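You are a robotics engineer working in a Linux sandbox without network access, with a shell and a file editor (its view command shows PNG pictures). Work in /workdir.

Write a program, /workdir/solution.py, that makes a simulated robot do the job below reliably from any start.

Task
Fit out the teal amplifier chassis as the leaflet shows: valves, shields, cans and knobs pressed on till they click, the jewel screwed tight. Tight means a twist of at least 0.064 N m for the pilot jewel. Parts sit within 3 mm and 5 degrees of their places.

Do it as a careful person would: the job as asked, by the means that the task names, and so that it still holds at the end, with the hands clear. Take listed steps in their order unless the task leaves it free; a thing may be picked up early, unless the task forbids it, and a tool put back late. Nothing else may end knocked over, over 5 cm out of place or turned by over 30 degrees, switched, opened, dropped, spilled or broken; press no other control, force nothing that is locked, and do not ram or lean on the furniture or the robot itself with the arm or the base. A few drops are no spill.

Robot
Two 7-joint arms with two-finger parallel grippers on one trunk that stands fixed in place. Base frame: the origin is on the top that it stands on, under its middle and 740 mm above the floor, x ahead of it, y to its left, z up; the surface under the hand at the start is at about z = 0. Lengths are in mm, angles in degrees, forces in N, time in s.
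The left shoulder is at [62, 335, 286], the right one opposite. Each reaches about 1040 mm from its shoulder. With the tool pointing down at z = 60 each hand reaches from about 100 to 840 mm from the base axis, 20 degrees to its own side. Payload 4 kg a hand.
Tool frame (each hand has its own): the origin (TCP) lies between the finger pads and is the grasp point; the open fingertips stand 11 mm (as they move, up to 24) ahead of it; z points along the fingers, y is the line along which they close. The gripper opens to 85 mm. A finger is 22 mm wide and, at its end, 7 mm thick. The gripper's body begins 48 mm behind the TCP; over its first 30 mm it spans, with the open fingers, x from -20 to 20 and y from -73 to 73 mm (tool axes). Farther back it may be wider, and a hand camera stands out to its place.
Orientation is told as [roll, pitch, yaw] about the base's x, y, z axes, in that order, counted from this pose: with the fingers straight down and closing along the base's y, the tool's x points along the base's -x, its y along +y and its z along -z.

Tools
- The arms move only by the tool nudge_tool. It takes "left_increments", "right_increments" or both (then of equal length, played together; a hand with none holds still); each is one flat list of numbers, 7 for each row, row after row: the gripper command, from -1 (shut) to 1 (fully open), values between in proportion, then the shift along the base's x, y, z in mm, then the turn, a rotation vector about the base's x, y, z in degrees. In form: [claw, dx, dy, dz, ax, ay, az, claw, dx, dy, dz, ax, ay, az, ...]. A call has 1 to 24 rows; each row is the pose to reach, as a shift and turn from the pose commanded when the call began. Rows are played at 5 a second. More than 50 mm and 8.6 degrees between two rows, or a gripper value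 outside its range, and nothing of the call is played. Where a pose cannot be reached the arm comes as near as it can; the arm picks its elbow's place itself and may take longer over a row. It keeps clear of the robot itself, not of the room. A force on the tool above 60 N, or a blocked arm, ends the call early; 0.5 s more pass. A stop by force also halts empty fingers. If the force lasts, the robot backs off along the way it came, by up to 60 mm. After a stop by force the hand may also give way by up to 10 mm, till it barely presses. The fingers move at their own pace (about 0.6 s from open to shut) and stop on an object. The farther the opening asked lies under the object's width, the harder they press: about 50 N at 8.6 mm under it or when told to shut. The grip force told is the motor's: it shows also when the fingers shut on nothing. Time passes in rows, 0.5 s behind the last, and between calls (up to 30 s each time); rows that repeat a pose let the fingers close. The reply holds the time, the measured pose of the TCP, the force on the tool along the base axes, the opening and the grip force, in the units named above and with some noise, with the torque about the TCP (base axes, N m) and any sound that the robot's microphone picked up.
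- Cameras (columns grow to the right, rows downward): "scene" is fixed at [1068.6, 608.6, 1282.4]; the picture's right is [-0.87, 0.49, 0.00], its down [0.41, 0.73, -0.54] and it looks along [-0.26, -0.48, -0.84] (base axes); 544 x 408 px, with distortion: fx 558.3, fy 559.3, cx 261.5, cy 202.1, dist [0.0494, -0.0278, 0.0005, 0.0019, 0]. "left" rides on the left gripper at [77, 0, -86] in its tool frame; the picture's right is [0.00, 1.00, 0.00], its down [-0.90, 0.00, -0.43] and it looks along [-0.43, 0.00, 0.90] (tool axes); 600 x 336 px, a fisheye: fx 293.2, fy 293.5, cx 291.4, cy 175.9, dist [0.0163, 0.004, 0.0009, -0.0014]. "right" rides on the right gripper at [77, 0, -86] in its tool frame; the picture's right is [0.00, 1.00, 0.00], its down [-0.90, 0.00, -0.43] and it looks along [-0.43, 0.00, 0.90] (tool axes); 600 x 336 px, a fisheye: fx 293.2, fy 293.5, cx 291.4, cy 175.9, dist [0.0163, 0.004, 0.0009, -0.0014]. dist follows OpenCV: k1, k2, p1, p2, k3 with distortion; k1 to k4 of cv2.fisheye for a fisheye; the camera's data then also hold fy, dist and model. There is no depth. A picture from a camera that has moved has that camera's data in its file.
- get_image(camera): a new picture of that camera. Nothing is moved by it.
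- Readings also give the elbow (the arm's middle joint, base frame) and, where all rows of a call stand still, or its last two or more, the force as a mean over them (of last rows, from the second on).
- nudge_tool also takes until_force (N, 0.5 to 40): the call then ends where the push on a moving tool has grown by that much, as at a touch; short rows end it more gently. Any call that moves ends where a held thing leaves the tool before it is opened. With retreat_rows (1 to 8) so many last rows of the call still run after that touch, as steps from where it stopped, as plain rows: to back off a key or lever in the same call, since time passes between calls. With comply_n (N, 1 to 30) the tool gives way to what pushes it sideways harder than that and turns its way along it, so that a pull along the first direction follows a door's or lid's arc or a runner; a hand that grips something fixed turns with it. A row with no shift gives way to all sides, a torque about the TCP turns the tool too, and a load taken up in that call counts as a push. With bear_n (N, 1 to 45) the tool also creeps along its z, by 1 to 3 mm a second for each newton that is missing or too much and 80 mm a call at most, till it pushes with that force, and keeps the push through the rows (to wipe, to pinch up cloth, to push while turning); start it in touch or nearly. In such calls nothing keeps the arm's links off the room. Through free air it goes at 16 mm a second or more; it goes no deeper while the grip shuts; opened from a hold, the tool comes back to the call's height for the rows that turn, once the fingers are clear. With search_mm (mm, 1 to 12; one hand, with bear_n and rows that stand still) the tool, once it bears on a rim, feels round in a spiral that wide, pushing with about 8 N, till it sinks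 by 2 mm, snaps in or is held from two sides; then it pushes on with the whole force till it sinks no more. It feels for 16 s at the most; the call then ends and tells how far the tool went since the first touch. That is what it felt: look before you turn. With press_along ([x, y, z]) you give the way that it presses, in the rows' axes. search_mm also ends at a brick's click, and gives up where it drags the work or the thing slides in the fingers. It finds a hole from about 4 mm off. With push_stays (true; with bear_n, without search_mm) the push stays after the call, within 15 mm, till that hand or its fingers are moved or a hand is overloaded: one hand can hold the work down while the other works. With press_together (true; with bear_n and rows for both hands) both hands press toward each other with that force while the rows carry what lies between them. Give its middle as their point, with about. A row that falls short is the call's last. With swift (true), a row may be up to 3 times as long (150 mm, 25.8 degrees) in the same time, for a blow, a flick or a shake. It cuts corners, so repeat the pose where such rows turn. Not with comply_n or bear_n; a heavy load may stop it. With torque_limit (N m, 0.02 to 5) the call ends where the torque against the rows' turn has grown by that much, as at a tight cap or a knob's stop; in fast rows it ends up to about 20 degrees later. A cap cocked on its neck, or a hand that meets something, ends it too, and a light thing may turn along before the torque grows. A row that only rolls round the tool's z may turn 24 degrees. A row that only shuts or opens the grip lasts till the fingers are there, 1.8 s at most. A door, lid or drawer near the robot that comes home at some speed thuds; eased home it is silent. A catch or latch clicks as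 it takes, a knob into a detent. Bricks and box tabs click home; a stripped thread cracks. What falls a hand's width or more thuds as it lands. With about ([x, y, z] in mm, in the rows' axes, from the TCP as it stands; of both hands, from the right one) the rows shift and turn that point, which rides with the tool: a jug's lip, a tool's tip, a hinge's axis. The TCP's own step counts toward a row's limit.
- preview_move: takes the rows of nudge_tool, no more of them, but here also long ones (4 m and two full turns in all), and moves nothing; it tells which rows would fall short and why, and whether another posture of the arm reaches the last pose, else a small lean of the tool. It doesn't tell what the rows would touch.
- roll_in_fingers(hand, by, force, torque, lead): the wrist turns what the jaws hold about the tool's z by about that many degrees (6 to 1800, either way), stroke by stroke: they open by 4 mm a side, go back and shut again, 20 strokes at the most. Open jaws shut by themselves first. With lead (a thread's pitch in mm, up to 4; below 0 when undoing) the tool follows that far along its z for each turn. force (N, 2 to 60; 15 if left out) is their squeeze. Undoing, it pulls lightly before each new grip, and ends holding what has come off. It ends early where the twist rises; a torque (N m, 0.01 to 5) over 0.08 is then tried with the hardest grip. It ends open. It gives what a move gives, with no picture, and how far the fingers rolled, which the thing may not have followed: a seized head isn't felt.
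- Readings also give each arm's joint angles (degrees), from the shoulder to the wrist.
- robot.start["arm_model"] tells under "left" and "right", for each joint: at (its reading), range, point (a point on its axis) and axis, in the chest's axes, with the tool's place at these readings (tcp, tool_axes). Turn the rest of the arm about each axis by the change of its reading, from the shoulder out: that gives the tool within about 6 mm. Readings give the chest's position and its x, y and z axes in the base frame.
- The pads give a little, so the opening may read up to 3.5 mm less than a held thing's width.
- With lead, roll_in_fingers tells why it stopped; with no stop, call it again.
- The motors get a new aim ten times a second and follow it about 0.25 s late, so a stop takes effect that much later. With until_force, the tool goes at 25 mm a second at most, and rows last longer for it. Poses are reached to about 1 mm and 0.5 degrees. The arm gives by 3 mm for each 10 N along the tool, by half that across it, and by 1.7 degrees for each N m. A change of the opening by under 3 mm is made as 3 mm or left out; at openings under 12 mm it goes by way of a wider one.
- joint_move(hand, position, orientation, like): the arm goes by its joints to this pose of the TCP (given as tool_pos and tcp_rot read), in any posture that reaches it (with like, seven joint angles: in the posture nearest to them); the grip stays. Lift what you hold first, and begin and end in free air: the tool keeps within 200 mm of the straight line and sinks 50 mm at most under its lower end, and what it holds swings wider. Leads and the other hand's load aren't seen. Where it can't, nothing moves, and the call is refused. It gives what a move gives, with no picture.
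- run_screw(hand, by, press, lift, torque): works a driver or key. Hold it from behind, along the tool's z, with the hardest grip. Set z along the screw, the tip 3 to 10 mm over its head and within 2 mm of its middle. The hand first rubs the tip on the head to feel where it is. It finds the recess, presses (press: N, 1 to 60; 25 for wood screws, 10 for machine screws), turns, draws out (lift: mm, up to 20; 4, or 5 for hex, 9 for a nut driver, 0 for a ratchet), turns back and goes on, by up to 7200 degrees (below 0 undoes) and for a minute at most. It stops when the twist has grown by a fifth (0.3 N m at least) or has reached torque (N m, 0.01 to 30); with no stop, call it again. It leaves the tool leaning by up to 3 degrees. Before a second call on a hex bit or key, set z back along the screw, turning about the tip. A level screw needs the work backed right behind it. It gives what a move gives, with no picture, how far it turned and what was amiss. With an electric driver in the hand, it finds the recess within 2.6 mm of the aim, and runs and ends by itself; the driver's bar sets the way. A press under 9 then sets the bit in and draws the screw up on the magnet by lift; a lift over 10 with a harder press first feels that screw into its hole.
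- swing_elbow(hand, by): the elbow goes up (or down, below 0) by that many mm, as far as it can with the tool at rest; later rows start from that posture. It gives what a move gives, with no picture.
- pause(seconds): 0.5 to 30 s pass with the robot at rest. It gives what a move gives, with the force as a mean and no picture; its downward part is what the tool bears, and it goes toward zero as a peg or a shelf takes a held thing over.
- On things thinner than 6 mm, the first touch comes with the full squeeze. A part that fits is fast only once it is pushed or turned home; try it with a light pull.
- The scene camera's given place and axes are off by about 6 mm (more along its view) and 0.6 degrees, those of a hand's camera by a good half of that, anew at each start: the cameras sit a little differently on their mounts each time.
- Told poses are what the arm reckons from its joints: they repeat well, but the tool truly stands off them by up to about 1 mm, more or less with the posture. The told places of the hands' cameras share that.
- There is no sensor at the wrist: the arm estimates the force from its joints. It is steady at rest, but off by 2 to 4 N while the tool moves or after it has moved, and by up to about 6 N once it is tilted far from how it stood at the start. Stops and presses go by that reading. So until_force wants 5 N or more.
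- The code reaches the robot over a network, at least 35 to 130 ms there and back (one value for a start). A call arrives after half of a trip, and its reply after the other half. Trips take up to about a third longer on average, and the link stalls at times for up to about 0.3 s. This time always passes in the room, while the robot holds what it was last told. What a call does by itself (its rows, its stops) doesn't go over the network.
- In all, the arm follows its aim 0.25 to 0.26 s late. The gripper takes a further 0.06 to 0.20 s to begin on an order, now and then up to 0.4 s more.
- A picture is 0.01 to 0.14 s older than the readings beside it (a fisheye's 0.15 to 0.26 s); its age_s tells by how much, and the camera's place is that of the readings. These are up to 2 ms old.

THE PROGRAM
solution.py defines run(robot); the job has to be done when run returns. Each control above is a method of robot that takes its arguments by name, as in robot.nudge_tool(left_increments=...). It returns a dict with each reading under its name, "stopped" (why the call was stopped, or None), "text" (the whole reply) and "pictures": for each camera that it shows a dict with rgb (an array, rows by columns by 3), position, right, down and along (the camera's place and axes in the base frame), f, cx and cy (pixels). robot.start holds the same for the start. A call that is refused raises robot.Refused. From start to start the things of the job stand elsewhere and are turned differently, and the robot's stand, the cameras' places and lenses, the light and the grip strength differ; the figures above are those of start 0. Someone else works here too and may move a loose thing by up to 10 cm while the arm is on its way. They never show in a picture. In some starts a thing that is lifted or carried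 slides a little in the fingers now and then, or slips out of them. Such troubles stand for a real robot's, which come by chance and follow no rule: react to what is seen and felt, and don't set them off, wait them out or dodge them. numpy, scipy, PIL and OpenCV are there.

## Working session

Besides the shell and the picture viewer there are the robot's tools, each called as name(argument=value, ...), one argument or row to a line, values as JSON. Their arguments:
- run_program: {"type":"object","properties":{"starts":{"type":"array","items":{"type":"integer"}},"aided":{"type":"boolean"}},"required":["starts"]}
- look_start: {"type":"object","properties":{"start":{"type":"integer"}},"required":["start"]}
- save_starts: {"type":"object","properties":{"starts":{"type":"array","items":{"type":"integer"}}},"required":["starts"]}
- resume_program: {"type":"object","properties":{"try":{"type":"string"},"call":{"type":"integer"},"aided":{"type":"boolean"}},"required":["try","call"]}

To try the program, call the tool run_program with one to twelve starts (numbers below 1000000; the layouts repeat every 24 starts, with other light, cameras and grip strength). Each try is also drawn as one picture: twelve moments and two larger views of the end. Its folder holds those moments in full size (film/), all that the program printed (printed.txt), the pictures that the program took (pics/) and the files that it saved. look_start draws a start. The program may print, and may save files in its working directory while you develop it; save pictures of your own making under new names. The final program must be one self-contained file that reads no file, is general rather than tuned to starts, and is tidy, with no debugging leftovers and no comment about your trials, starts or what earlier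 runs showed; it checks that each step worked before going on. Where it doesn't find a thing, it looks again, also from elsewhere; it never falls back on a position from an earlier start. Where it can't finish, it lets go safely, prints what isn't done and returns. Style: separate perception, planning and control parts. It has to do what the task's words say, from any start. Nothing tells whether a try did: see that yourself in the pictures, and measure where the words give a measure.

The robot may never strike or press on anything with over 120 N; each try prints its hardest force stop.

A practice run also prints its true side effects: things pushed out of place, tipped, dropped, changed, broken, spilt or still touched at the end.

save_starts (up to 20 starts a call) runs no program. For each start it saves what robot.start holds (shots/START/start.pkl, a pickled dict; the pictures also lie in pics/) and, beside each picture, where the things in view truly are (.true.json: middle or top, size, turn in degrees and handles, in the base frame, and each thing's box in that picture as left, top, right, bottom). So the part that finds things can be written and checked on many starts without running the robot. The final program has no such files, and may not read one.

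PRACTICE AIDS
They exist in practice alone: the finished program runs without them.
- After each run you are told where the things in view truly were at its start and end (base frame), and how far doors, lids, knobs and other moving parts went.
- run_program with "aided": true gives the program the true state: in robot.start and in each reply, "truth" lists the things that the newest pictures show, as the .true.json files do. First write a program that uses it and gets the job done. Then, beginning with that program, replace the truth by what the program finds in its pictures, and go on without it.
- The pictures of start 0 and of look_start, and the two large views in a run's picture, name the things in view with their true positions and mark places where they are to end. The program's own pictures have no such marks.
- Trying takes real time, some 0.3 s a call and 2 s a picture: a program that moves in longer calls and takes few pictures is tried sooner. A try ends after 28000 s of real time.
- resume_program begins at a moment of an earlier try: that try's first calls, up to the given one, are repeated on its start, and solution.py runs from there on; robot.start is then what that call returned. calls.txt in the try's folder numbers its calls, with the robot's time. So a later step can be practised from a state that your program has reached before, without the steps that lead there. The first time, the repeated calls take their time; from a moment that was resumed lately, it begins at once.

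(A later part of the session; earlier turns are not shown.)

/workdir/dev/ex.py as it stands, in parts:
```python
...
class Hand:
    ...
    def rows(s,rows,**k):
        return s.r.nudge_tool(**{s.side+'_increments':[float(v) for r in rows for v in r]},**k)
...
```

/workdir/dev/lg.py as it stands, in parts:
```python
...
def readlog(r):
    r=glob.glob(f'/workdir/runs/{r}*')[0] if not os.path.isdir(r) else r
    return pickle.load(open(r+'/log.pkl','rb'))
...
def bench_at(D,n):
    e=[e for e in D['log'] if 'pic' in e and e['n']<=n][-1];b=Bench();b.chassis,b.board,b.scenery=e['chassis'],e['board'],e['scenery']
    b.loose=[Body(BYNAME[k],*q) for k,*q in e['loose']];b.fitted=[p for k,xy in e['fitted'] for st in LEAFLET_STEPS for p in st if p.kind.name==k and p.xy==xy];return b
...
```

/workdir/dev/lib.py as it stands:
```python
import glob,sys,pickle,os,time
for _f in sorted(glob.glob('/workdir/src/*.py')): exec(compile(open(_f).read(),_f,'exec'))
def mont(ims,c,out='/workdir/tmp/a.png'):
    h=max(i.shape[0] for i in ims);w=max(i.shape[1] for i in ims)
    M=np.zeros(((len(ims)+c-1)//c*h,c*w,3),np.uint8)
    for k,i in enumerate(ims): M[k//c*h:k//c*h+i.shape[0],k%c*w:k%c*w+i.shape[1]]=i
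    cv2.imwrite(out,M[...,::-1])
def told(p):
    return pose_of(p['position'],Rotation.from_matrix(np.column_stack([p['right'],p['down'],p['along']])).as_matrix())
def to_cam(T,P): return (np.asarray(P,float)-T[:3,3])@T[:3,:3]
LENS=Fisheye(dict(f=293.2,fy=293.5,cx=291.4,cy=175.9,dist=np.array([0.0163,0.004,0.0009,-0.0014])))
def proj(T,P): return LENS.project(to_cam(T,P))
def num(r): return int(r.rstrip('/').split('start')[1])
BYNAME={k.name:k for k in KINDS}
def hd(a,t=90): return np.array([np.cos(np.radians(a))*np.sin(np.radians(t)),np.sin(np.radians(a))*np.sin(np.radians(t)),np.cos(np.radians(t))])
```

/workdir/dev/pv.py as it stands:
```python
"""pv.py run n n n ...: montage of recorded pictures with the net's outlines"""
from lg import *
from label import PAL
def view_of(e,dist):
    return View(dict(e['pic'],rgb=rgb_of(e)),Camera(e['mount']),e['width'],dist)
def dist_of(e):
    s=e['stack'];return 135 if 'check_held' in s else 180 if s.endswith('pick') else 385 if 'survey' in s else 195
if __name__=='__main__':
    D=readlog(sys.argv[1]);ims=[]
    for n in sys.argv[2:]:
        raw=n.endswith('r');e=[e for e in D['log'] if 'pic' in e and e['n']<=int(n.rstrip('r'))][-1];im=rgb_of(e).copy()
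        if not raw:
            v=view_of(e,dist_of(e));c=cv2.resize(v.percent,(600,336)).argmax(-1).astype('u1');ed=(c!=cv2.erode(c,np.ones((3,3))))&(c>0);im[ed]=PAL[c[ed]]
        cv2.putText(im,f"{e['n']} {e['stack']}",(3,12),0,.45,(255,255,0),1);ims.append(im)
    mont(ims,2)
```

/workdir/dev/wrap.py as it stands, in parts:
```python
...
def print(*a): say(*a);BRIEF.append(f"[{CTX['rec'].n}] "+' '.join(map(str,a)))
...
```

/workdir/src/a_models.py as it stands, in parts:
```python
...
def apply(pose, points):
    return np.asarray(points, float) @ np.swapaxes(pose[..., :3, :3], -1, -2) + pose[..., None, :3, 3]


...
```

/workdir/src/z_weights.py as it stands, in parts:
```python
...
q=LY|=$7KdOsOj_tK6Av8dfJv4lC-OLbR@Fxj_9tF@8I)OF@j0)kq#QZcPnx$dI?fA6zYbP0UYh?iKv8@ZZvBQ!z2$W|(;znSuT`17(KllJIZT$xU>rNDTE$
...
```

View /workdir/tmp/a.png

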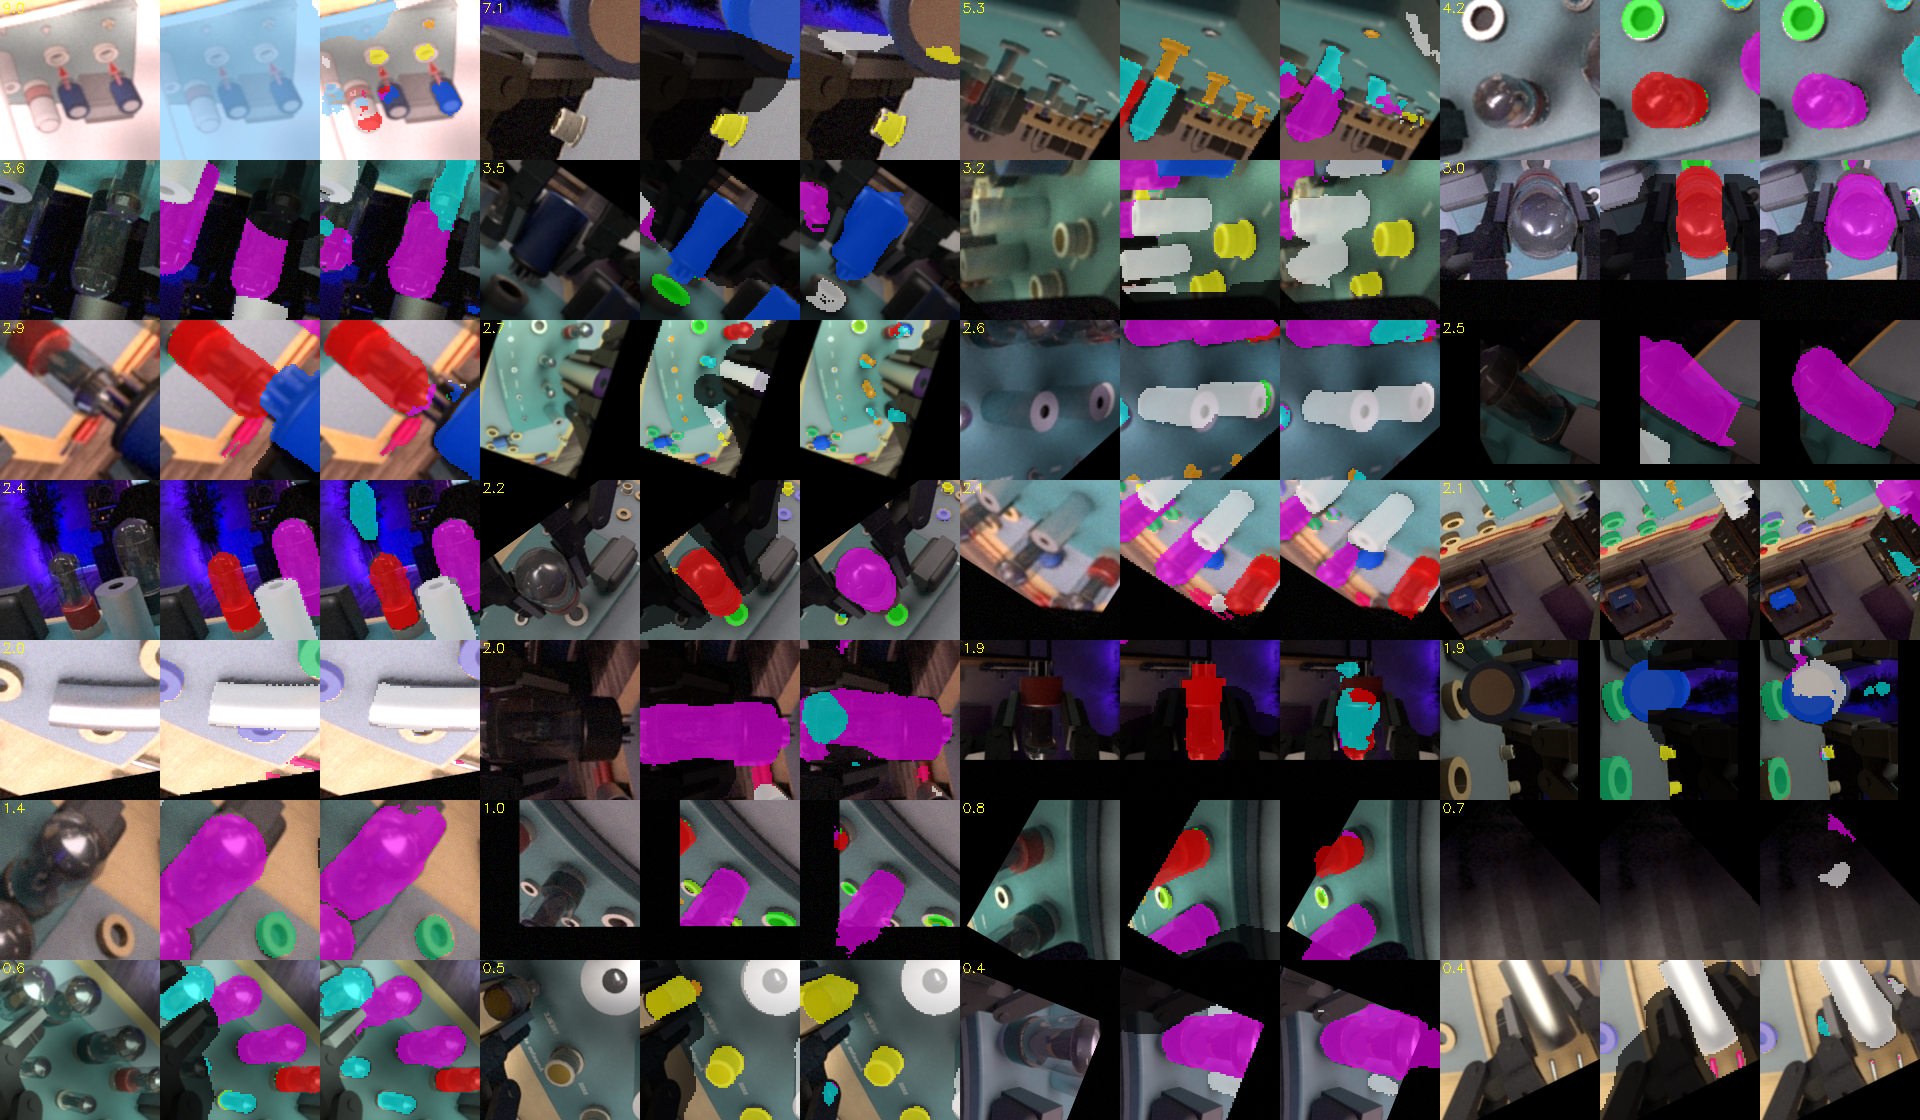

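```bash
cd /workdir; grep -B6 -A3 "in the part's way" runs/027_start52/trace.txt | cut -c1-200; grep -B3 -A3 "fingers' way" runs/027_start58/trace.txt | cut -c1-200; cd dev; python3 lg.py 027_start52 652 658 | cut -c1-250;  python3 lg.py 027_start58 407 412 | cut -c1-250; python3 pv.py 027_start58 409r 402r 400r 398r; cp ../tmp/a.png ../tmp/b.png; python3 pv.py 027_start52 657r 654r 650r 645r; python3 -c "
import cv2,numpy as np
cv2.imwrite('/workdir/tmp/a.png',np.vstack([cv2.imread('/workdir/tmp/a.png'),cv2.imread('/workdir/tmp/b.png')]))"
```

```text
[585 t1263] PICK right valve shield [683.0, -231.0, 43.0] err [-1.4, 0.1, -0.0] tilt 0/0 sure 3.6 lean 0 grip 0 merit 13.8 -> SEAT
[596 t1287]   held err [1.4, 0.7, -0.0] tilt 0/0 | seen
[598 t1290]   held err [1.1, 0.6, 0.4] tilt 0/0 | seen
[652 t1353]   pushes 8 [62.0,3.1,65.0]@14/3 [61.9,2.9,65.1]@16/5 [62.2,2.1,64.9]@14/6 [61.8,2.1,64.9]@17/5 [61.9,1.8,64.8]@17/6 [61.9,1.3,64.9]@15/6 [61.6,0.8,64.7]@16/6 [61.3,0.2,64.7]@16/5
[655 t1356]   held err [1.4, 0.3, -0.2] tilt 0/3 | seen
[657 t1359]   held err [1.7, -0.1, 0.4] tilt 0/3 | seen
[658 t1361] valve shield: something is in the part's way
[658 t1361]   RECOVER [('right', "stopped in row 6 (right hand): the force on the tool changed by as much as was asked; the commanded pose now lies on the row's line, as far along as the tool got", ''
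[661 t1367]   held err [0.5, -1.3, 0.2] tilt 0/3 | seen foot moved [-0.1, 0.0, -0.1] 0 ev 16
[676 t1397] PICK right valve shield [683.0, -231.0, 43.0] err [-1.1, -0.3, -0.0] tilt 0/0 sure 3.5 lean 0 grip 0 merit 13.4 -> SEAT
[371 t722]   held err [0.2, -2.1, 0.8] tilt 0/0 | seen
[385 t737]   pushes 4 [1.4,3.7,65.5]@15/4 [-0.7,-0.2,62.2]@14/5 [-0.9,0.0,58.5]@14/4S [-0.9,0.0,58.5]@14/4S
[404 t772] PICK right valve shield [760.0, -331.0, 13.0] err [0.0, 0.0, 0.0] tilt 90/90 sure 1.0 lean 45 grip 45 merit 7.6 -> SEAT
[410 t785] valve shield: something is in the fingers' way
[410 t785]   RECOVER [('right', "stopped in row 11 (right hand): the force on the tool changed by as much as was asked; the commanded pose now lies on the row's line, as far along as the tool got", 'h
[421 t810] PICK left valve shield [679.0, 280.0, 25.0] err [0.9, 1.6, 0.5] tilt 90/90 sure 2.2 lean 30 grip 60 merit 8.8 -> SEAT
[434 t839]   held err [-0.4, 0.9, -0.5] tilt 0/0 | seen
652 r dab t1353 [620.8, -54.6, 113.2] [0, 0, -180] rows 2 miss [0.0, 0.2, -12.6] 0.1 model [645, 0, 70, 26] J [23, 53, -7, 59, 6, 68, -29] F [10, 3, -3] w 25.6  
653 r find_mouth t1354 [615.8, -53.6, 179.6] [0, -2, -180] rows 5 miss [-5.0, 1.0, 0.4] 1.2 model [659, 0, 77, 26] J [23, 50, -7, 52, 5, 79, -29] F [0, 0, -1] w 25.6  
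654 r travel t1356 [623.2, -54.7, 201.9] [0, 0, 180] rows 6 miss [0.7, 0.0, -0.2] 0.3 model [666, 0, 81, 26] J [23, 49, -7, 51, 5, 80, -29] F [-1, -1, 0] w 25.6  
655 r PIC find_mouth>line_up>check_held
656 r travel t1359 [622.6, -55.1, 168.5] [0, 0, -180] rows 7 miss [0.1, -0.4, 0.4] 0.2 model [656, 0, 76, 26] J [23, 50, -7, 54, 5, 76, -29] F [0, 0, 1] w 25.6  
657 r PIC find_mouth>line_up>check_held
658 r dab t1361 [623.0, -55.0, 157.4] [0, 0, -180] rows 14 miss [-1.2, -0.0, 43.3] 0.1 model [643, 0, 69, 26] J [23, 51, -7, 55, 5, 74, -29] F [0, -1, 1] w 25.6 {'until_force': 8.0} stopped in row 6 (right hand): the force on the tool changed by as m
407 r travel t782 [753.3, -327.7, 76.0] [0, -45, -25] rows 3 miss [-0.2, 0.3, 0.5] 0.2 model [504, -99, 25, -52] J [33, 56, 37, 96, 67, 0, 69] F [1, 0, 2] w 48.6  
408 r travel t782 [753.3, -327.7, 75.9] [0, -45, -25]  J [33, 56, 37, 96, 67, 0, 69] F [1, 0, 2] w 48.6 {'hand': 'right', 'by': 32.4248898731488} 
409 r PIC pick
410 r pick t785 [755.0, -328.9, 49.3] [0, -45, -25] rows 12 miss [1.5, -0.9, 18.8] 0.3 model [505, -109, 26, -41] J [37, 62, 44, 96, 62, -6, 67] F [1, 0, 2] w 48.6 {'until_force': 8.0} stopped in row 11 (right hand): the force on the tool changed by 
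411 r free_hand t786 [754.5, -327.5, 49.2] [0, -45, -25] rows 2 miss [-0.5, 1.4, -0.1] 0.1 model [505, -105, 26, -46] J [37, 62, 44, 96, 62, -6, 67] F [1, 0, -1] w 54.7  
412 r free_hand t788 [753.8, -328.3, 94.4] [0, -45, -25] rows 4 miss [-0.7, -0.8, 0.2] 0.0 model [506, -94, 25, -58] J [30, 52, 32, 95, 68, 4, 71] F [1, 0, 1] w 54.7  
```

View /workdir/tmp/a.png

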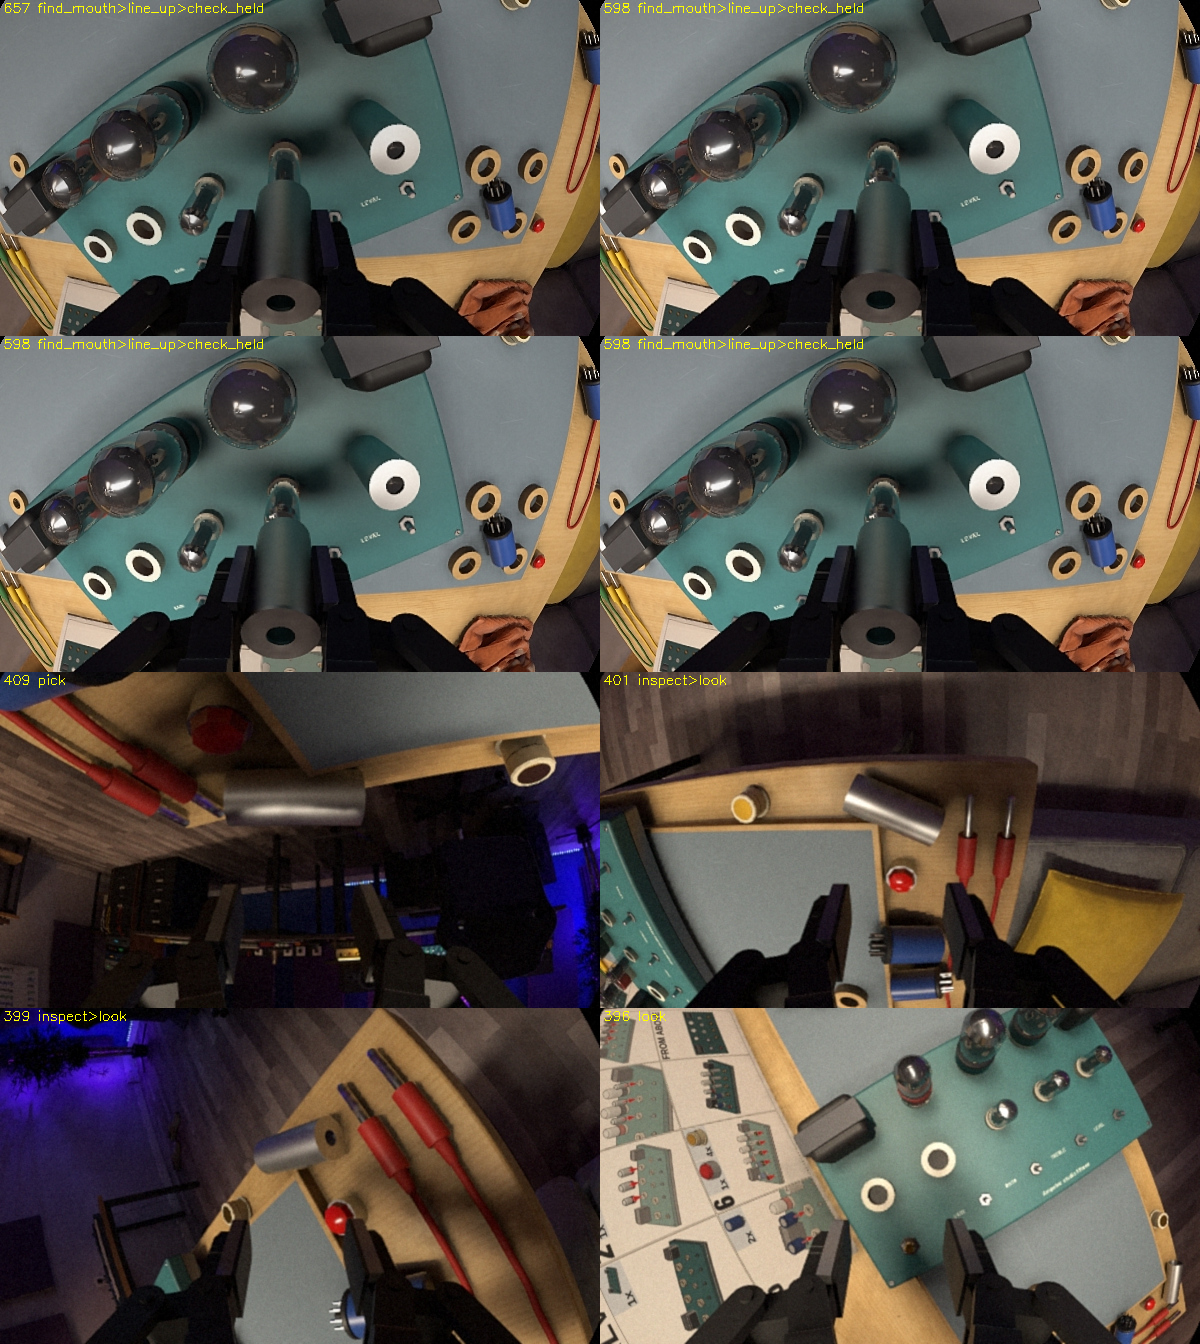

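```bash
cd /workdir/dev; python3 - <<'E'
from lg import *
D=readlog('027_start52');ch=bench_at(D,598).chassis;last=None
for e in D['log'][597:652]:
    if 'pic' in e: continue
    r=e['r'];rows=np.reshape(e['k']['right_increments'],(-1,7));t=[t for t in r['truth'] if t['name']=='valve shield' and abs(t['centre'][0]-620)<12 and abs(t['centre'][1]+55)<12]
    print(e['n'],len(rows),rows[-1,1:4].round(1),np.round(r['right_tool_pos'],1),np.round(r['right_force'],1),r['right_tcp_rot'],[(q['centre'],q['tilt']) for q in t],(r['stopped'] or '')[:20])
print(apply(ch,[(62,2,0)]),[t for t in r['truth'] if t['name']=='small valve'][:3])
E
```

```text
599 14 [ -0.4   0.7 -53.4] [622.9 -54.4 115.2] [2.1 1.7 0.4] [-0.1, 0.3, -179.9] [([622.0, -55.0, 101.0], 0)] 
600 3 [ 0.   0.  -4.2] [623.1 -54.5 110.8] [4.4 3.1 0. ] [-0.2, 0.3, -179.9] [([622.0, -55.0, 97.0], 1)] 
601 3 [ 0.   0.  -4.2] [623.4 -54.4 110.2] [2.3 1.9 6.3] [-0.2, 0.0, -179.9] [([622.0, -55.0, 96.0], 0)] 
602 3 [ 0.   0.  -3.6] [623.3 -54.3 110.1] [ 1.3  0.8 10.2] [0.0, 0.1, -180.0] [([622.0, -55.0, 96.0], 0)] 
603 3 [ 0.   0.  -2.5] [623.4 -54.2 110.1] [-1.   0.7 14.7] [0.0, 0.0, -180.0] [([622.0, -55.0, 96.0], 0)] 
604 2 [ 0.   0.  13.4] [623.4 -54.4 112.5] [ 4.   2.7 -1.1] [-0.2, 0.0, -180.0] [([622.0, -55.0, 98.0], 0)] 
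605 1 [-1.9 -0.3  1.6] [623.  -54.4 115. ] [ 5.8  2.2 -0.7] [-0.1, 0.1, 180.0] [([622.0, -55.0, 101.0], 0)] 
606 3 [ 0.   0.  -4.2] [623.4 -54.3 112. ] [5.4 1.8 0.9] [-0.1, 0.1, 180.0] [([622.0, -55.0, 98.0], 0)] 
607 3 [ 0.   0.  -4.2] [623.1 -54.3 110.2] [4.7 1.6 3.6] [0.0, 0.1, 180.0] [([622.0, -55.0, 96.0], 0)] 
608 3 [ 0.   0.  -4.1] [623.1 -54.2 110.2] [2.1 0.  9.9] [0.1, 0.2, 180.0] [([622.0, -55.0, 96.0], 0)] 
609 3 [-0.4 -0.2 -2.2] [622.9 -54.2 110.2] [ 2.6  0.8 12. ] [0.0, 0.3, 180.0] [([622.0, -55.0, 96.0], 1)] 
610 3 [-0.2 -0.1 -2.1] [622.9 -54.2 110.2] [ 1.7  0.3 14.8] [0.1, 0.4, 180.0] [([622.0, -55.0, 96.0], 1)] 
611 2 [ 0.  0. 16.] [622.6 -55.  113.1] [ 6.5  2.2 -2.3] [-0.1, 0.2, 180.0] [([621.0, -55.0, 99.0], 0)] 
612 1 [-0.1 -0.7  1.1] [622.3 -54.9 114.6] [ 7.3  3.1 -2.7] [-0.2, 0.3, -180.0] [([621.0, -55.0, 100.0], 1)] 
613 3 [ 0.   0.  -4.2] [622.4 -55.  113.5] [6.1 2.6 1.4] [-0.2, 0.3, 180.0] [([621.0, -55.0, 99.0], 1)] 
614 3 [ 0.   0.  -4.2] [622.3 -55.  110. ] [5.4 2.4 2.6] [-0.2, 0.3, 180.0] [([621.0, -55.0, 96.0], 1)] 
615 3 [ 0.   0.  -3.8] [622.3 -54.9 110. ] [3.1 1.4 8.9] [-0.1, 0.4, 180.0] [([621.0, -55.0, 96.0], 1)] 
616 3 [-0.5 -0.2 -2.1] [622.3 -54.9 110. ] [ 1.9  0.8 11.8] [-0.1, 0.4, -180.0] [([621.0, -55.0, 96.0], 1)] 
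617 2 [ 0.   0.  13.9] [622.4 -55.3 114. ] [ 7.4  2.6 -2.8] [-0.2, 0.3, 180.0] [([621.0, -56.0, 100.0], 1)] 
618 1 [-0.2  1.6  0.2] [622.8 -55.3 114.5] [ 8.2  0.9 -1.3] [0.2, -0.3, -179.7] [([622.0, -56.0, 100.0], 0)] 
619 3 [ 0.   0.  -4.2] [622.5 -54.9 114. ] [7.4 1.1 2.3] [0.1, -0.2, -179.6] [([621.0, -55.0, 100.0], 0)] 
620 3 [ 0.   0.  -4.2] [622.7 -54.5 110. ] [5.8 0.9 4.5] [0.1, -0.3, -179.6] [([621.0, -55.0, 96.0], 0)] 
621 3 [ 0.   0.  -3.7] [622.7 -54.5 110. ] [ 3.6 -0.5 10.8] [0.1, -0.3, -179.6] [([621.0, -55.0, 96.0], 0)] 
622 3 [-0.5 -0.2 -2.1] [622.7 -54.5 110. ] [ 3.   0.1 12.5] [0.0, -0.3, -179.6] [([621.0, -55.0, 96.0], 0)] 
623 3 [-0.7 -0.1 -2.1] [622.5 -54.5 110. ] [ 3.6 -0.8 15.9] [0.0, -0.1, -179.7] [([621.0, -55.0, 96.0], 0)] 
624 2 [ 0.  0. 16.] [622.  -54.5 114. ] [ 9.4  2.7 -1.7] [0.0, 0.0, -179.6] [([621.0, -55.0, 100.0], 0)] 
625 1 [ 1.5 -1.   0.2] [622.2 -54.5 114.3] [ 7.6  3.8 -1.5] [0.1, -0.2, -179.9] [([621.0, -55.0, 100.0], 0)] 
626 3 [ 0.   0.  -4.2] [622.3 -54.5 113.6] [5.9 3.4 3.4] [0.2, -0.2, -179.9] [([621.0, -55.0, 99.0], 0)] 
627 3 [ 0.   0.  -3.9] [622.5 -54.6 110. ] [4.6 2.1 4. ] [0.2, -0.3, -179.9] [([621.0, -55.0, 96.0], 0)] 
628 3 [-0.2 -0.1 -3.8] [622.5 -54.7 109.9] [2.3 0.8 9.9] [0.1, -0.3, -179.9] [([621.0, -55.0, 96.0], 0)] 
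629 3 [-0.7 -0.4 -2.1] [622.3 -54.7 109.9] [ 2.8  1.5 11.5] [0.0, -0.1, -180.0] [([621.0, -55.0, 96.0], 0)] 
630 3 [-0.6 -0.3 -2.1] [622.1 -54.7 109.9] [ 2.5  0.9 15.1] [0.0, 0.1, -179.9] [([621.0, -55.0, 96.0], 1)] 
631 2 [ 0.  0. 16.] [622.3 -55.8 114.5] [ 7.6  4.1 -2.1] [0.2, 0.1, -179.9] [([621.0, -56.0, 100.0], 1)] 
632 1 [-0.8  0.1 -0.3] [622.1 -56.  114.7] [ 9.2  3.9 -2.9] [-0.1, 0.0, 179.9] [([621.0, -56.0, 100.0], 1)] 
633 3 [ 0.   0.  -4.2] [622.1 -55.9 114.5] [7.  2.5 2.6] [-0.2, -0.1, 179.9] [([621.0, -56.0, 100.0], 1)] 
634 3 [-0.  -0.  -3.8] [622.  -55.2 111.1] [6.8 3.2 2.3] [-0.3, -0.2, 180.0] [([621.0, -56.0, 97.0], 1)] 
635 3 [ 0.   0.  -3.8] [622.  -55.1 110. ] [6.1 2.8 6.6] [-0.2, -0.2, 180.0] [([621.0, -56.0, 96.0], 1)] 
636 3 [-0.2 -0.1 -2.5] [622. -55. 110.] [4.9 2.2 9.7] [-0.1, -0.2, 179.9] [([621.0, -56.0, 96.0], 1)] 
637 3 [-0.5 -0.2 -2.1] [621.9 -55.  110. ] [ 4.   1.6 12.5] [-0.1, -0.2, 179.9] [([621.0, -55.0, 96.0], 1)] 
638 2 [ 0.   0.  15.8] [621.4 -55.8 113.4] [10.8  4.6 -4.2] [-0.3, -0.1, 179.9] [([620.0, -56.0, 99.0], 2)] 
639 1 [-0.2  2.1  0.7] [621.4 -55.1 114. ] [10.3  2.7 -4.4] [0.4, 0.0, -179.8] [([620.0, -56.0, 100.0], 2)] 
640 3 [ 0.   0.  -4.2] [621.4 -55.  114.1] [8.  2.1 1.2] [0.3, -0.1, -179.8] [([620.0, -55.0, 100.0], 2)] 
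641 3 [ 0.   0.  -3.7] [621.4 -54.6 110.7] [7.1 2.3 3.4] [0.4, -0.2, -179.7] [([620.0, -55.0, 96.0], 2)] 
642 3 [-0.2 -0.  -3.1] [621.4 -54.6 109.9] [4.8 1.5 7.3] [0.3, -0.2, -179.7] [([620.0, -55.0, 96.0], 2)] 
643 3 [-0.7 -0.2 -2.1] [621.2 -54.6 109.8] [6.  1.1 9.2] [0.2, 0.0, -179.8] [([620.0, -55.0, 96.0], 2)] 
644 3 [-0.5 -0.2 -2.1] [621.1 -54.7 109.8] [ 5.   0.6 12. ] [0.2, 0.0, -179.8] [([620.0, -55.0, 96.0], 2)] 
645 2 [ 0.   0.  15.3] [620.4 -54.8 114.9] [ 9.9  3.3 -1.9] [0.3, 0.0, -179.7] [([619.0, -55.0, 101.0], 2)] 
646 1 [ 2.6  1.6 -0.8] [621.1 -54.5 114.8] [7.1 1.4 0.2] [0.3, -0.7, -180.0] [([620.0, -55.0, 101.0], 2)] 
647 3 [ 0.   0.  -4.2] [621.4 -54.3 112.3] [ 6.3 -0.2  2.3] [0.4, -0.7, -180.0] [([620.0, -55.0, 98.0], 2)] 
648 3 [ 0.   0.  -4.2] [621.  -54.7 109.9] [6.8 0.3 4.7] [0.2, -0.6, -180.0] [([620.0, -55.0, 96.0], 2)] 
649 3 [ 0.  0. -4.] [621.1 -54.7 109.9] [ 3.1 -1.8 11.1] [0.2, -0.7, -180.0] [([620.0, -55.0, 96.0], 2)] 
650 3 [-0.5 -0.4 -2.1] [621.  -54.7 109.8] [ 3.2 -1.5 13.8] [0.1, -0.6, -180.0] [([620.0, -55.0, 96.0], 2)] 
651 3 [-0.5 -0.3 -2.1] [620.8 -54.8 109.8] [ 3.2 -1.5 16.4] [0.0, -0.4, -180.0] [([619.0, -55.0, 96.0], 2)] 
652 2 [ 0.  0. 16.] [620.8 -54.6 113.2] [10.   2.8 -2.8] [0.1, -0.3, -180.0] [([619.0, -55.0, 99.0], 2)] 
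[[622.6330013  -54.71779742   0.        ]] [{'name': 'small valve', 'centre': [649.0, -111.0, 86.0], 'size': [20.0, 20.0, 55.0], 'yaw': -154.0, 'tilt': 0, 'foot_top_z': [58.0, 113.0]}, {'name': 'small valve', 'centre': [620.0, -55.0, 87.0], 'size': [20.0, 20.0, 55.0], 'yaw': -173.0, 'tilt': 8, 'foot_top_z': [58.0, 116.0]}, {'name': 'small valve', 'centre': [597.0, 2.0, 86.0], 'size': [20.0, 20.0, 55.0], 'yaw': -133.0, 'tilt': 0, 'foot_top_z': [58.0, 113.0]}]
```

```bash
cd /workdir/dev; python3 - <<'E'
from lg import *
D=readlog('027_start52');last=None
for e in D['log']:
    r=e['r'];t=[(t['centre'],t['tilt']) for t in r.get('truth',[]) if t['name']=='small valve' and abs(t['centre'][0]-620)<8 and abs(t['centre'][1]+55)<8 and t['centre'][2]<95]
    h=[l for l in r['text'].splitlines() if l.startswith('heard')]
    if t and t!=last or h and 330<e['n']<720: print(e['n'],e['stack'],t,h,np.round(r[e['side']+'_force']))
    last=t or last
E
grep -A4 'PICK.*small' ../runs/027_start52/trace.txt | cut -c1-220
```

```text
271 find_mouth>dab [([624.0, -54.0, 93.0], 0)] [] [2. 1. 2.]
272 find_mouth>dab [([624.0, -54.0, 91.0], 0)] [] [1. 1. 6.]
274 find_mouth>dab [([624.0, -54.0, 89.0], 0)] [] [-2.  3. 12.]
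276 find_mouth>dab [([624.0, -54.0, 86.0], 0)] ['heard: snap'] [-1.  1. 10.]
414 find_mouth>dab [([624.0, -54.0, 86.0], 0)] ['heard: snap'] [-1.  2. 13.]
446 find_mouth>line_up>travel [([624.0, -54.0, 86.0], 0)] ['heard: thud'] [-1.  1.  1.]
539 press_on [([624.0, -54.0, 86.0], 0)] ['heard: snap'] [-4.  3. 21.]
599 find_mouth>dab [([624.0, -55.0, 86.0], 1)] [] [2. 2. 0.]
604 find_mouth>dab [([623.0, -55.0, 86.0], 2)] [] [ 4.  3. -1.]
605 find_mouth>dab [([623.0, -55.0, 86.0], 3)] [] [ 6.  2. -1.]
611 find_mouth>dab [([622.0, -55.0, 86.0], 6)] [] [ 6.  2. -2.]
613 find_mouth>dab [([622.0, -56.0, 86.0], 6)] [] [6. 3. 1.]
618 find_mouth>dab [([622.0, -56.0, 86.0], 5)] [] [ 8.  1. -1.]
619 find_mouth>dab [([622.0, -55.0, 86.0], 6)] [] [7. 1. 2.]
624 find_mouth>dab [([621.0, -55.0, 86.0], 6)] [] [ 9.  3. -2.]
631 find_mouth>dab [([621.0, -56.0, 86.0], 6)] [] [ 8.  4. -2.]
632 find_mouth>dab [([621.0, -56.0, 86.0], 7)] [] [ 9.  4. -3.]
639 find_mouth>dab [([620.0, -56.0, 87.0], 7)] [] [10.  3. -4.]
641 find_mouth>dab [([620.0, -55.0, 86.0], 7)] [] [7. 2. 3.]
644 find_mouth>dab [([620.0, -55.0, 86.0], 8)] [] [ 5.  1. 12.]
645 find_mouth>dab [([620.0, -55.0, 87.0], 8)] [] [10.  3. -2.]
653 find_mouth [([618.0, -55.0, 87.0], 11)] [] [ 0.  0. -1.]
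658 find_mouth>dab [([619.0, -54.0, 87.0], 10)] [] [-0. -1.  1.]
695 find_mouth>dab [([619.0, -54.0, 87.0], 9)] [] [-2.  2.  2.]
699 press_on [([619.0, -54.0, 87.0], 9)] ['heard: snap'] [-7. -2. 22.]
738 find_mouth>dab [([622.0, -54.0, 87.0], 3)] [] [3. 0. 0.]
739 find_mouth>dab [([622.0, -55.0, 87.0], 2)] [] [ 3. -1.  3.]
743 find_mouth>dab [([622.0, -54.0, 87.0], 4)] [] [ 6. -1. -1.]
750 find_mouth>dab [([621.0, -54.0, 87.0], 6)] [] [ 6. -1. -1.]
751 find_mouth>dab [([621.0, -54.0, 87.0], 5)] [] [1. 0. 1.]
752 find_mouth>dab [([621.0, -55.0, 87.0], 5)] [] [2. 0. 1.]
753 find_mouth>dab [([622.0, -55.0, 87.0], 4)] [] [2. 0. 3.]
757 find_mouth>dab [([621.0, -55.0, 87.0], 4)] [] [ 2.  0. -0.]
760 find_mouth>dab [([622.0, -55.0, 87.0], 4)] [] [ 1. -0.  4.]
765 find_mouth>dab [([623.0, -55.0, 87.0], 2)] [] [ 2. -0. -0.]
771 find_mouth>dab [([622.0, -54.0, 87.0], 3)] [] [ 2. -1.  0.]
778 find_mouth>dab [([621.0, -54.0, 87.0], 6)] [] [ 4. -2. -0.]
779 find_mouth>dab [([622.0, -55.0, 87.0], 4)] [] [ 0. -0. -1.]
780 find_mouth>dab [([622.0, -55.0, 87.0], 3)] [] [ 1. -0. -0.]
783 find_mouth>dab [([622.0, -55.0, 87.0], 2)] [] [0. 1. 8.]
786 press_on [([623.0, -55.0, 87.0], 2)] [] [-5.  4. 20.]
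1115 press_on [([619.0, -54.0, 89.0], 5)] [] [-4.  2. 21.]
1117 press_on>leave_on_mount>let_go [([623.0, -55.0, 87.0], 2)] [] [ 3. -3.  5.]
1146 find_mouth>dab [([622.0, -55.0, 88.0], 3)] [] [-4. -1. 13.]
1147 find_mouth>dab [([621.0, -54.0, 89.0], 4)] [] [-4. -2. 12.]
1148 find_mouth>dab [([619.0, -54.0, 89.0], 5)] [] [-5. -2. 12.]
1151 screw_on>leave_on_mount>let_go [([623.0, -54.0, 87.0], 2)] [] [-1.  1. -0.]
1163 screw_on [([623.0, -55.0, 87.0], 1)] [] [ 0. -0.  2.]
1167 screw_on [([624.0, -55.0, 87.0], 1)] [] [ 0. -1.  1.]
[203 t435] PICK left small valve [718.0, 360.0, 22.0] err [-1.3, 0.7, -0.0] tilt 90/90 sure 3.6 lean 45 grip 45 merit 9.1 -> SEAT
[215 t463]   held err [0.5, 0.3, 0.9] tilt 0/0 | seen
[217 t466]   held err [-0.2, 0.0, 1.4] tilt 0/0 | seen foot moved [-1.0, -0.0, 0.2] 0 ev 40
[226 t477]   pushes 3 [124.7,3.0,62.3]@16/4 [124.6,3.4,59.0]@18/4S [124.6,3.4,59.0]@18/4S
[234 t494] PICK left small valve [734.0, 257.0, 22.0] err [-0.4, -0.3, -0.0] tilt 90/90 sure 3.8 lean 0 grip 90 merit 5.3 -> ('LIE', [729.0, 129.0, 22.0])
[244 t518]   held err [0.4, 0.4, -0.2] tilt 90/90 | seen foot moved [-0.2, 0.0, 0.1] 0 ev 44
[256 t543] PICK left small valve [729.0, 129.0, 22.0] err [-0.9, 0.5, -0.0] tilt 90/90 sure 3.6 lean 60 grip 30 merit 9.4 -> SEAT
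[267 t567]   held err [0.1, -0.3, 0.7] tilt 0/0 | seen
[269 t571]   held err [0.4, -0.5, 1.2] tilt 0/1 | seen
[277 t580]   pushes 3 [63.1,3.8,58.7]@10/2S [63.1,3.8,58.7]@10/2S [63.1,3.8,58.7]@10/2S
[301 t632] PICK left small valve [489.0, 414.0, 14.0] err [-0.1, 1.0, -0.2] tilt 99/101 sure 3.6 lean 39 grip 60 merit 5.4 -> ('UP', [684.0, 205.0, 40.0])
[314 t662]   held err [-0.1, 0.9, 1.0] tilt 0/2 | seen foot moved [0.9, 0.0, -0.4] 0 ev 47
[385 t811]   survey 16 5
[394 t839] PICK left small valve [684.0, 205.0, 40.0] err [0.0, 0.0, 0.0] tilt 0/0 sure 1.0 lean 0 grip 0 merit 13.4 -> SEAT
[405 t861]   held err [-0.0, -0.3, 0.4] tilt 0/0 | seen
[407 t864]   held err [0.4, -0.4, -0.1] tilt 0/0 | seen
[415 t874]   pushes 3 [0.9,3.6,62.0]@15/1 [0.9,3.6,58.0]@14/2S [0.9,3.6,58.0]@14/2S
[437 t929] PICK left valve shield [639.0, 293.0, 25.0] err [-1.8, 0.7, 0.5] tilt 90/90 sure 2.4 lean 30 grip 60 merit 11.0 -> SEAT
```

```bash
cd /workdir/dev; python3 - <<'E'
from lg import *
D=readlog('027_start52')
for n in (599,653,695,699,737,786,800,1110,1115,1117,1146,1148,1151,1167,1200):
    e=D['log'][n-1];r=e['r'];print(n,e['stack'][-22:],np.round(r[e['side']+'_tool_pos']),np.round(r[e['side']+'_force']),[(t['name'][:7],*map(int,t['centre']),t['tilt']) for t in r['truth'] if ('chassis' in t['name'] or t['name'] in('small valve','valve shield')) and t['centre'][2]>50])
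E
grep -A5 'PICK.*shield' ../runs/027_start52/trace.txt | cut -c1-260 | tail -14
```

```text
599 find_mouth>dab [623. -54. 115.] [2. 2. 0.] [('valve a', 596, 1, 62, 0), ('small v', 650, -111, 86, 0), ('small v', 624, -55, 86, 1), ('small v', 598, 2, 86, 0), ('valve s', 650, -111, 88, 0), ('valve s', 622, -55, 101, 0)]
653 find_mouth [616. -54. 180.] [ 0.  0. -1.] [('valve a', 595, 1, 62, 0), ('small v', 649, -111, 86, 0), ('small v', 618, -55, 87, 11), ('small v', 597, 2, 86, 0), ('valve s', 650, -111, 88, 0), ('valve s', 614, -54, 165, 1)]
695 find_mouth>dab [596.   2.  93.] [-2.  2.  2.] [('valve a', 595, 1, 62, 0), ('small v', 649, -111, 86, 0), ('small v', 619, -54, 87, 9), ('small v', 597, 2, 86, 0), ('valve s', 650, -111, 88, 0), ('valve s', 598, 1, 89, 0)]
699 press_on [596.   2.  92.] [-7. -2. 22.] [('valve a', 595, 1, 62, 0), ('small v', 649, -111, 86, 0), ('small v', 619, -54, 87, 9), ('small v', 597, 2, 86, 0), ('valve s', 650, -111, 88, 0), ('valve s', 597, 1, 88, 0)]
[652 t1353]   pushes 8 [62.0,3.1,65.0]@14/3 [61.9,2.9,65.1]@16/5 [62.2,2.1,64.9]@14/6 [61.8,2.1,64.9]@17/5 [61.9,1.8,64.8]@17/6 [61.9,1.3,64.9]@15/6 [61.6,0.8,64.7]@16/6 [61.3,0.2,64.7]@16/5
[655 t1356]   held err [1.4, 0.3, -0.2] tilt 0/3 | seen
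[657 t1359]   held err [1.7, -0.1, 0.4] tilt 0/3 | seen
--
[676 t1397] PICK right valve shield [683.0, -231.0, 43.0] err [-1.1, -0.3, -0.0] tilt 0/0 sure 3.5 lean 0 grip 0 merit 13.4 -> SEAT
[689 t1428]   held err [-1.2, 0.9, -0.2] tilt 0/0 | seen
[691 t1431]   held err [-1.6, 0.6, -0.4] tilt 0/0 | seen
[700 t1444]   pushes 2 [-0.4,2.5,57.9]@16/6 [-0.7,1.6,57.0]@20/7S
[725 t1512] PICK left valve shield [535.0, 321.0, 25.0] err [-1.7, 0.3, 0.5] tilt 90/90 sure 1.8 lean 33 grip 60 merit 7.9 -> SEAT
[735 t1533]   held err [1.9, -0.5, 0.7] tilt 0/1 | seen
[737 t1535]   held err [1.4, -0.6, 1.1] tilt 0/1 | seen
[788 t1596]   pushes 8 [63.1,2.2,66.0]@15/6 [61.4,2.0,65.4]@16/5 [63.2,1.8,65.3]@14/5 [63.2,1.8,65.2]@16/5 [62.5,4.0,65.2]@16/5 [61.5,2.1,65.3]@16/6 [63.6,3.6,58.7]@16/4 [63.5,3.7,57.4]@24/7S
[797 t1618] PICK right capacitor can [560.0, -281.0, 28.0] err [-0.2, 0.3, -0.2] tilt 90/91 sure 3.8 lean 47 grip 45 merit 7.8 -> SEAT
[809 t1643]   held err [-0.1, 0.3, 0.4] tilt 0/1 | seenTraceback (most recent call last):
  File "<stdin>", line 4, in <module>
KeyError: 'left_tool_pos'
```

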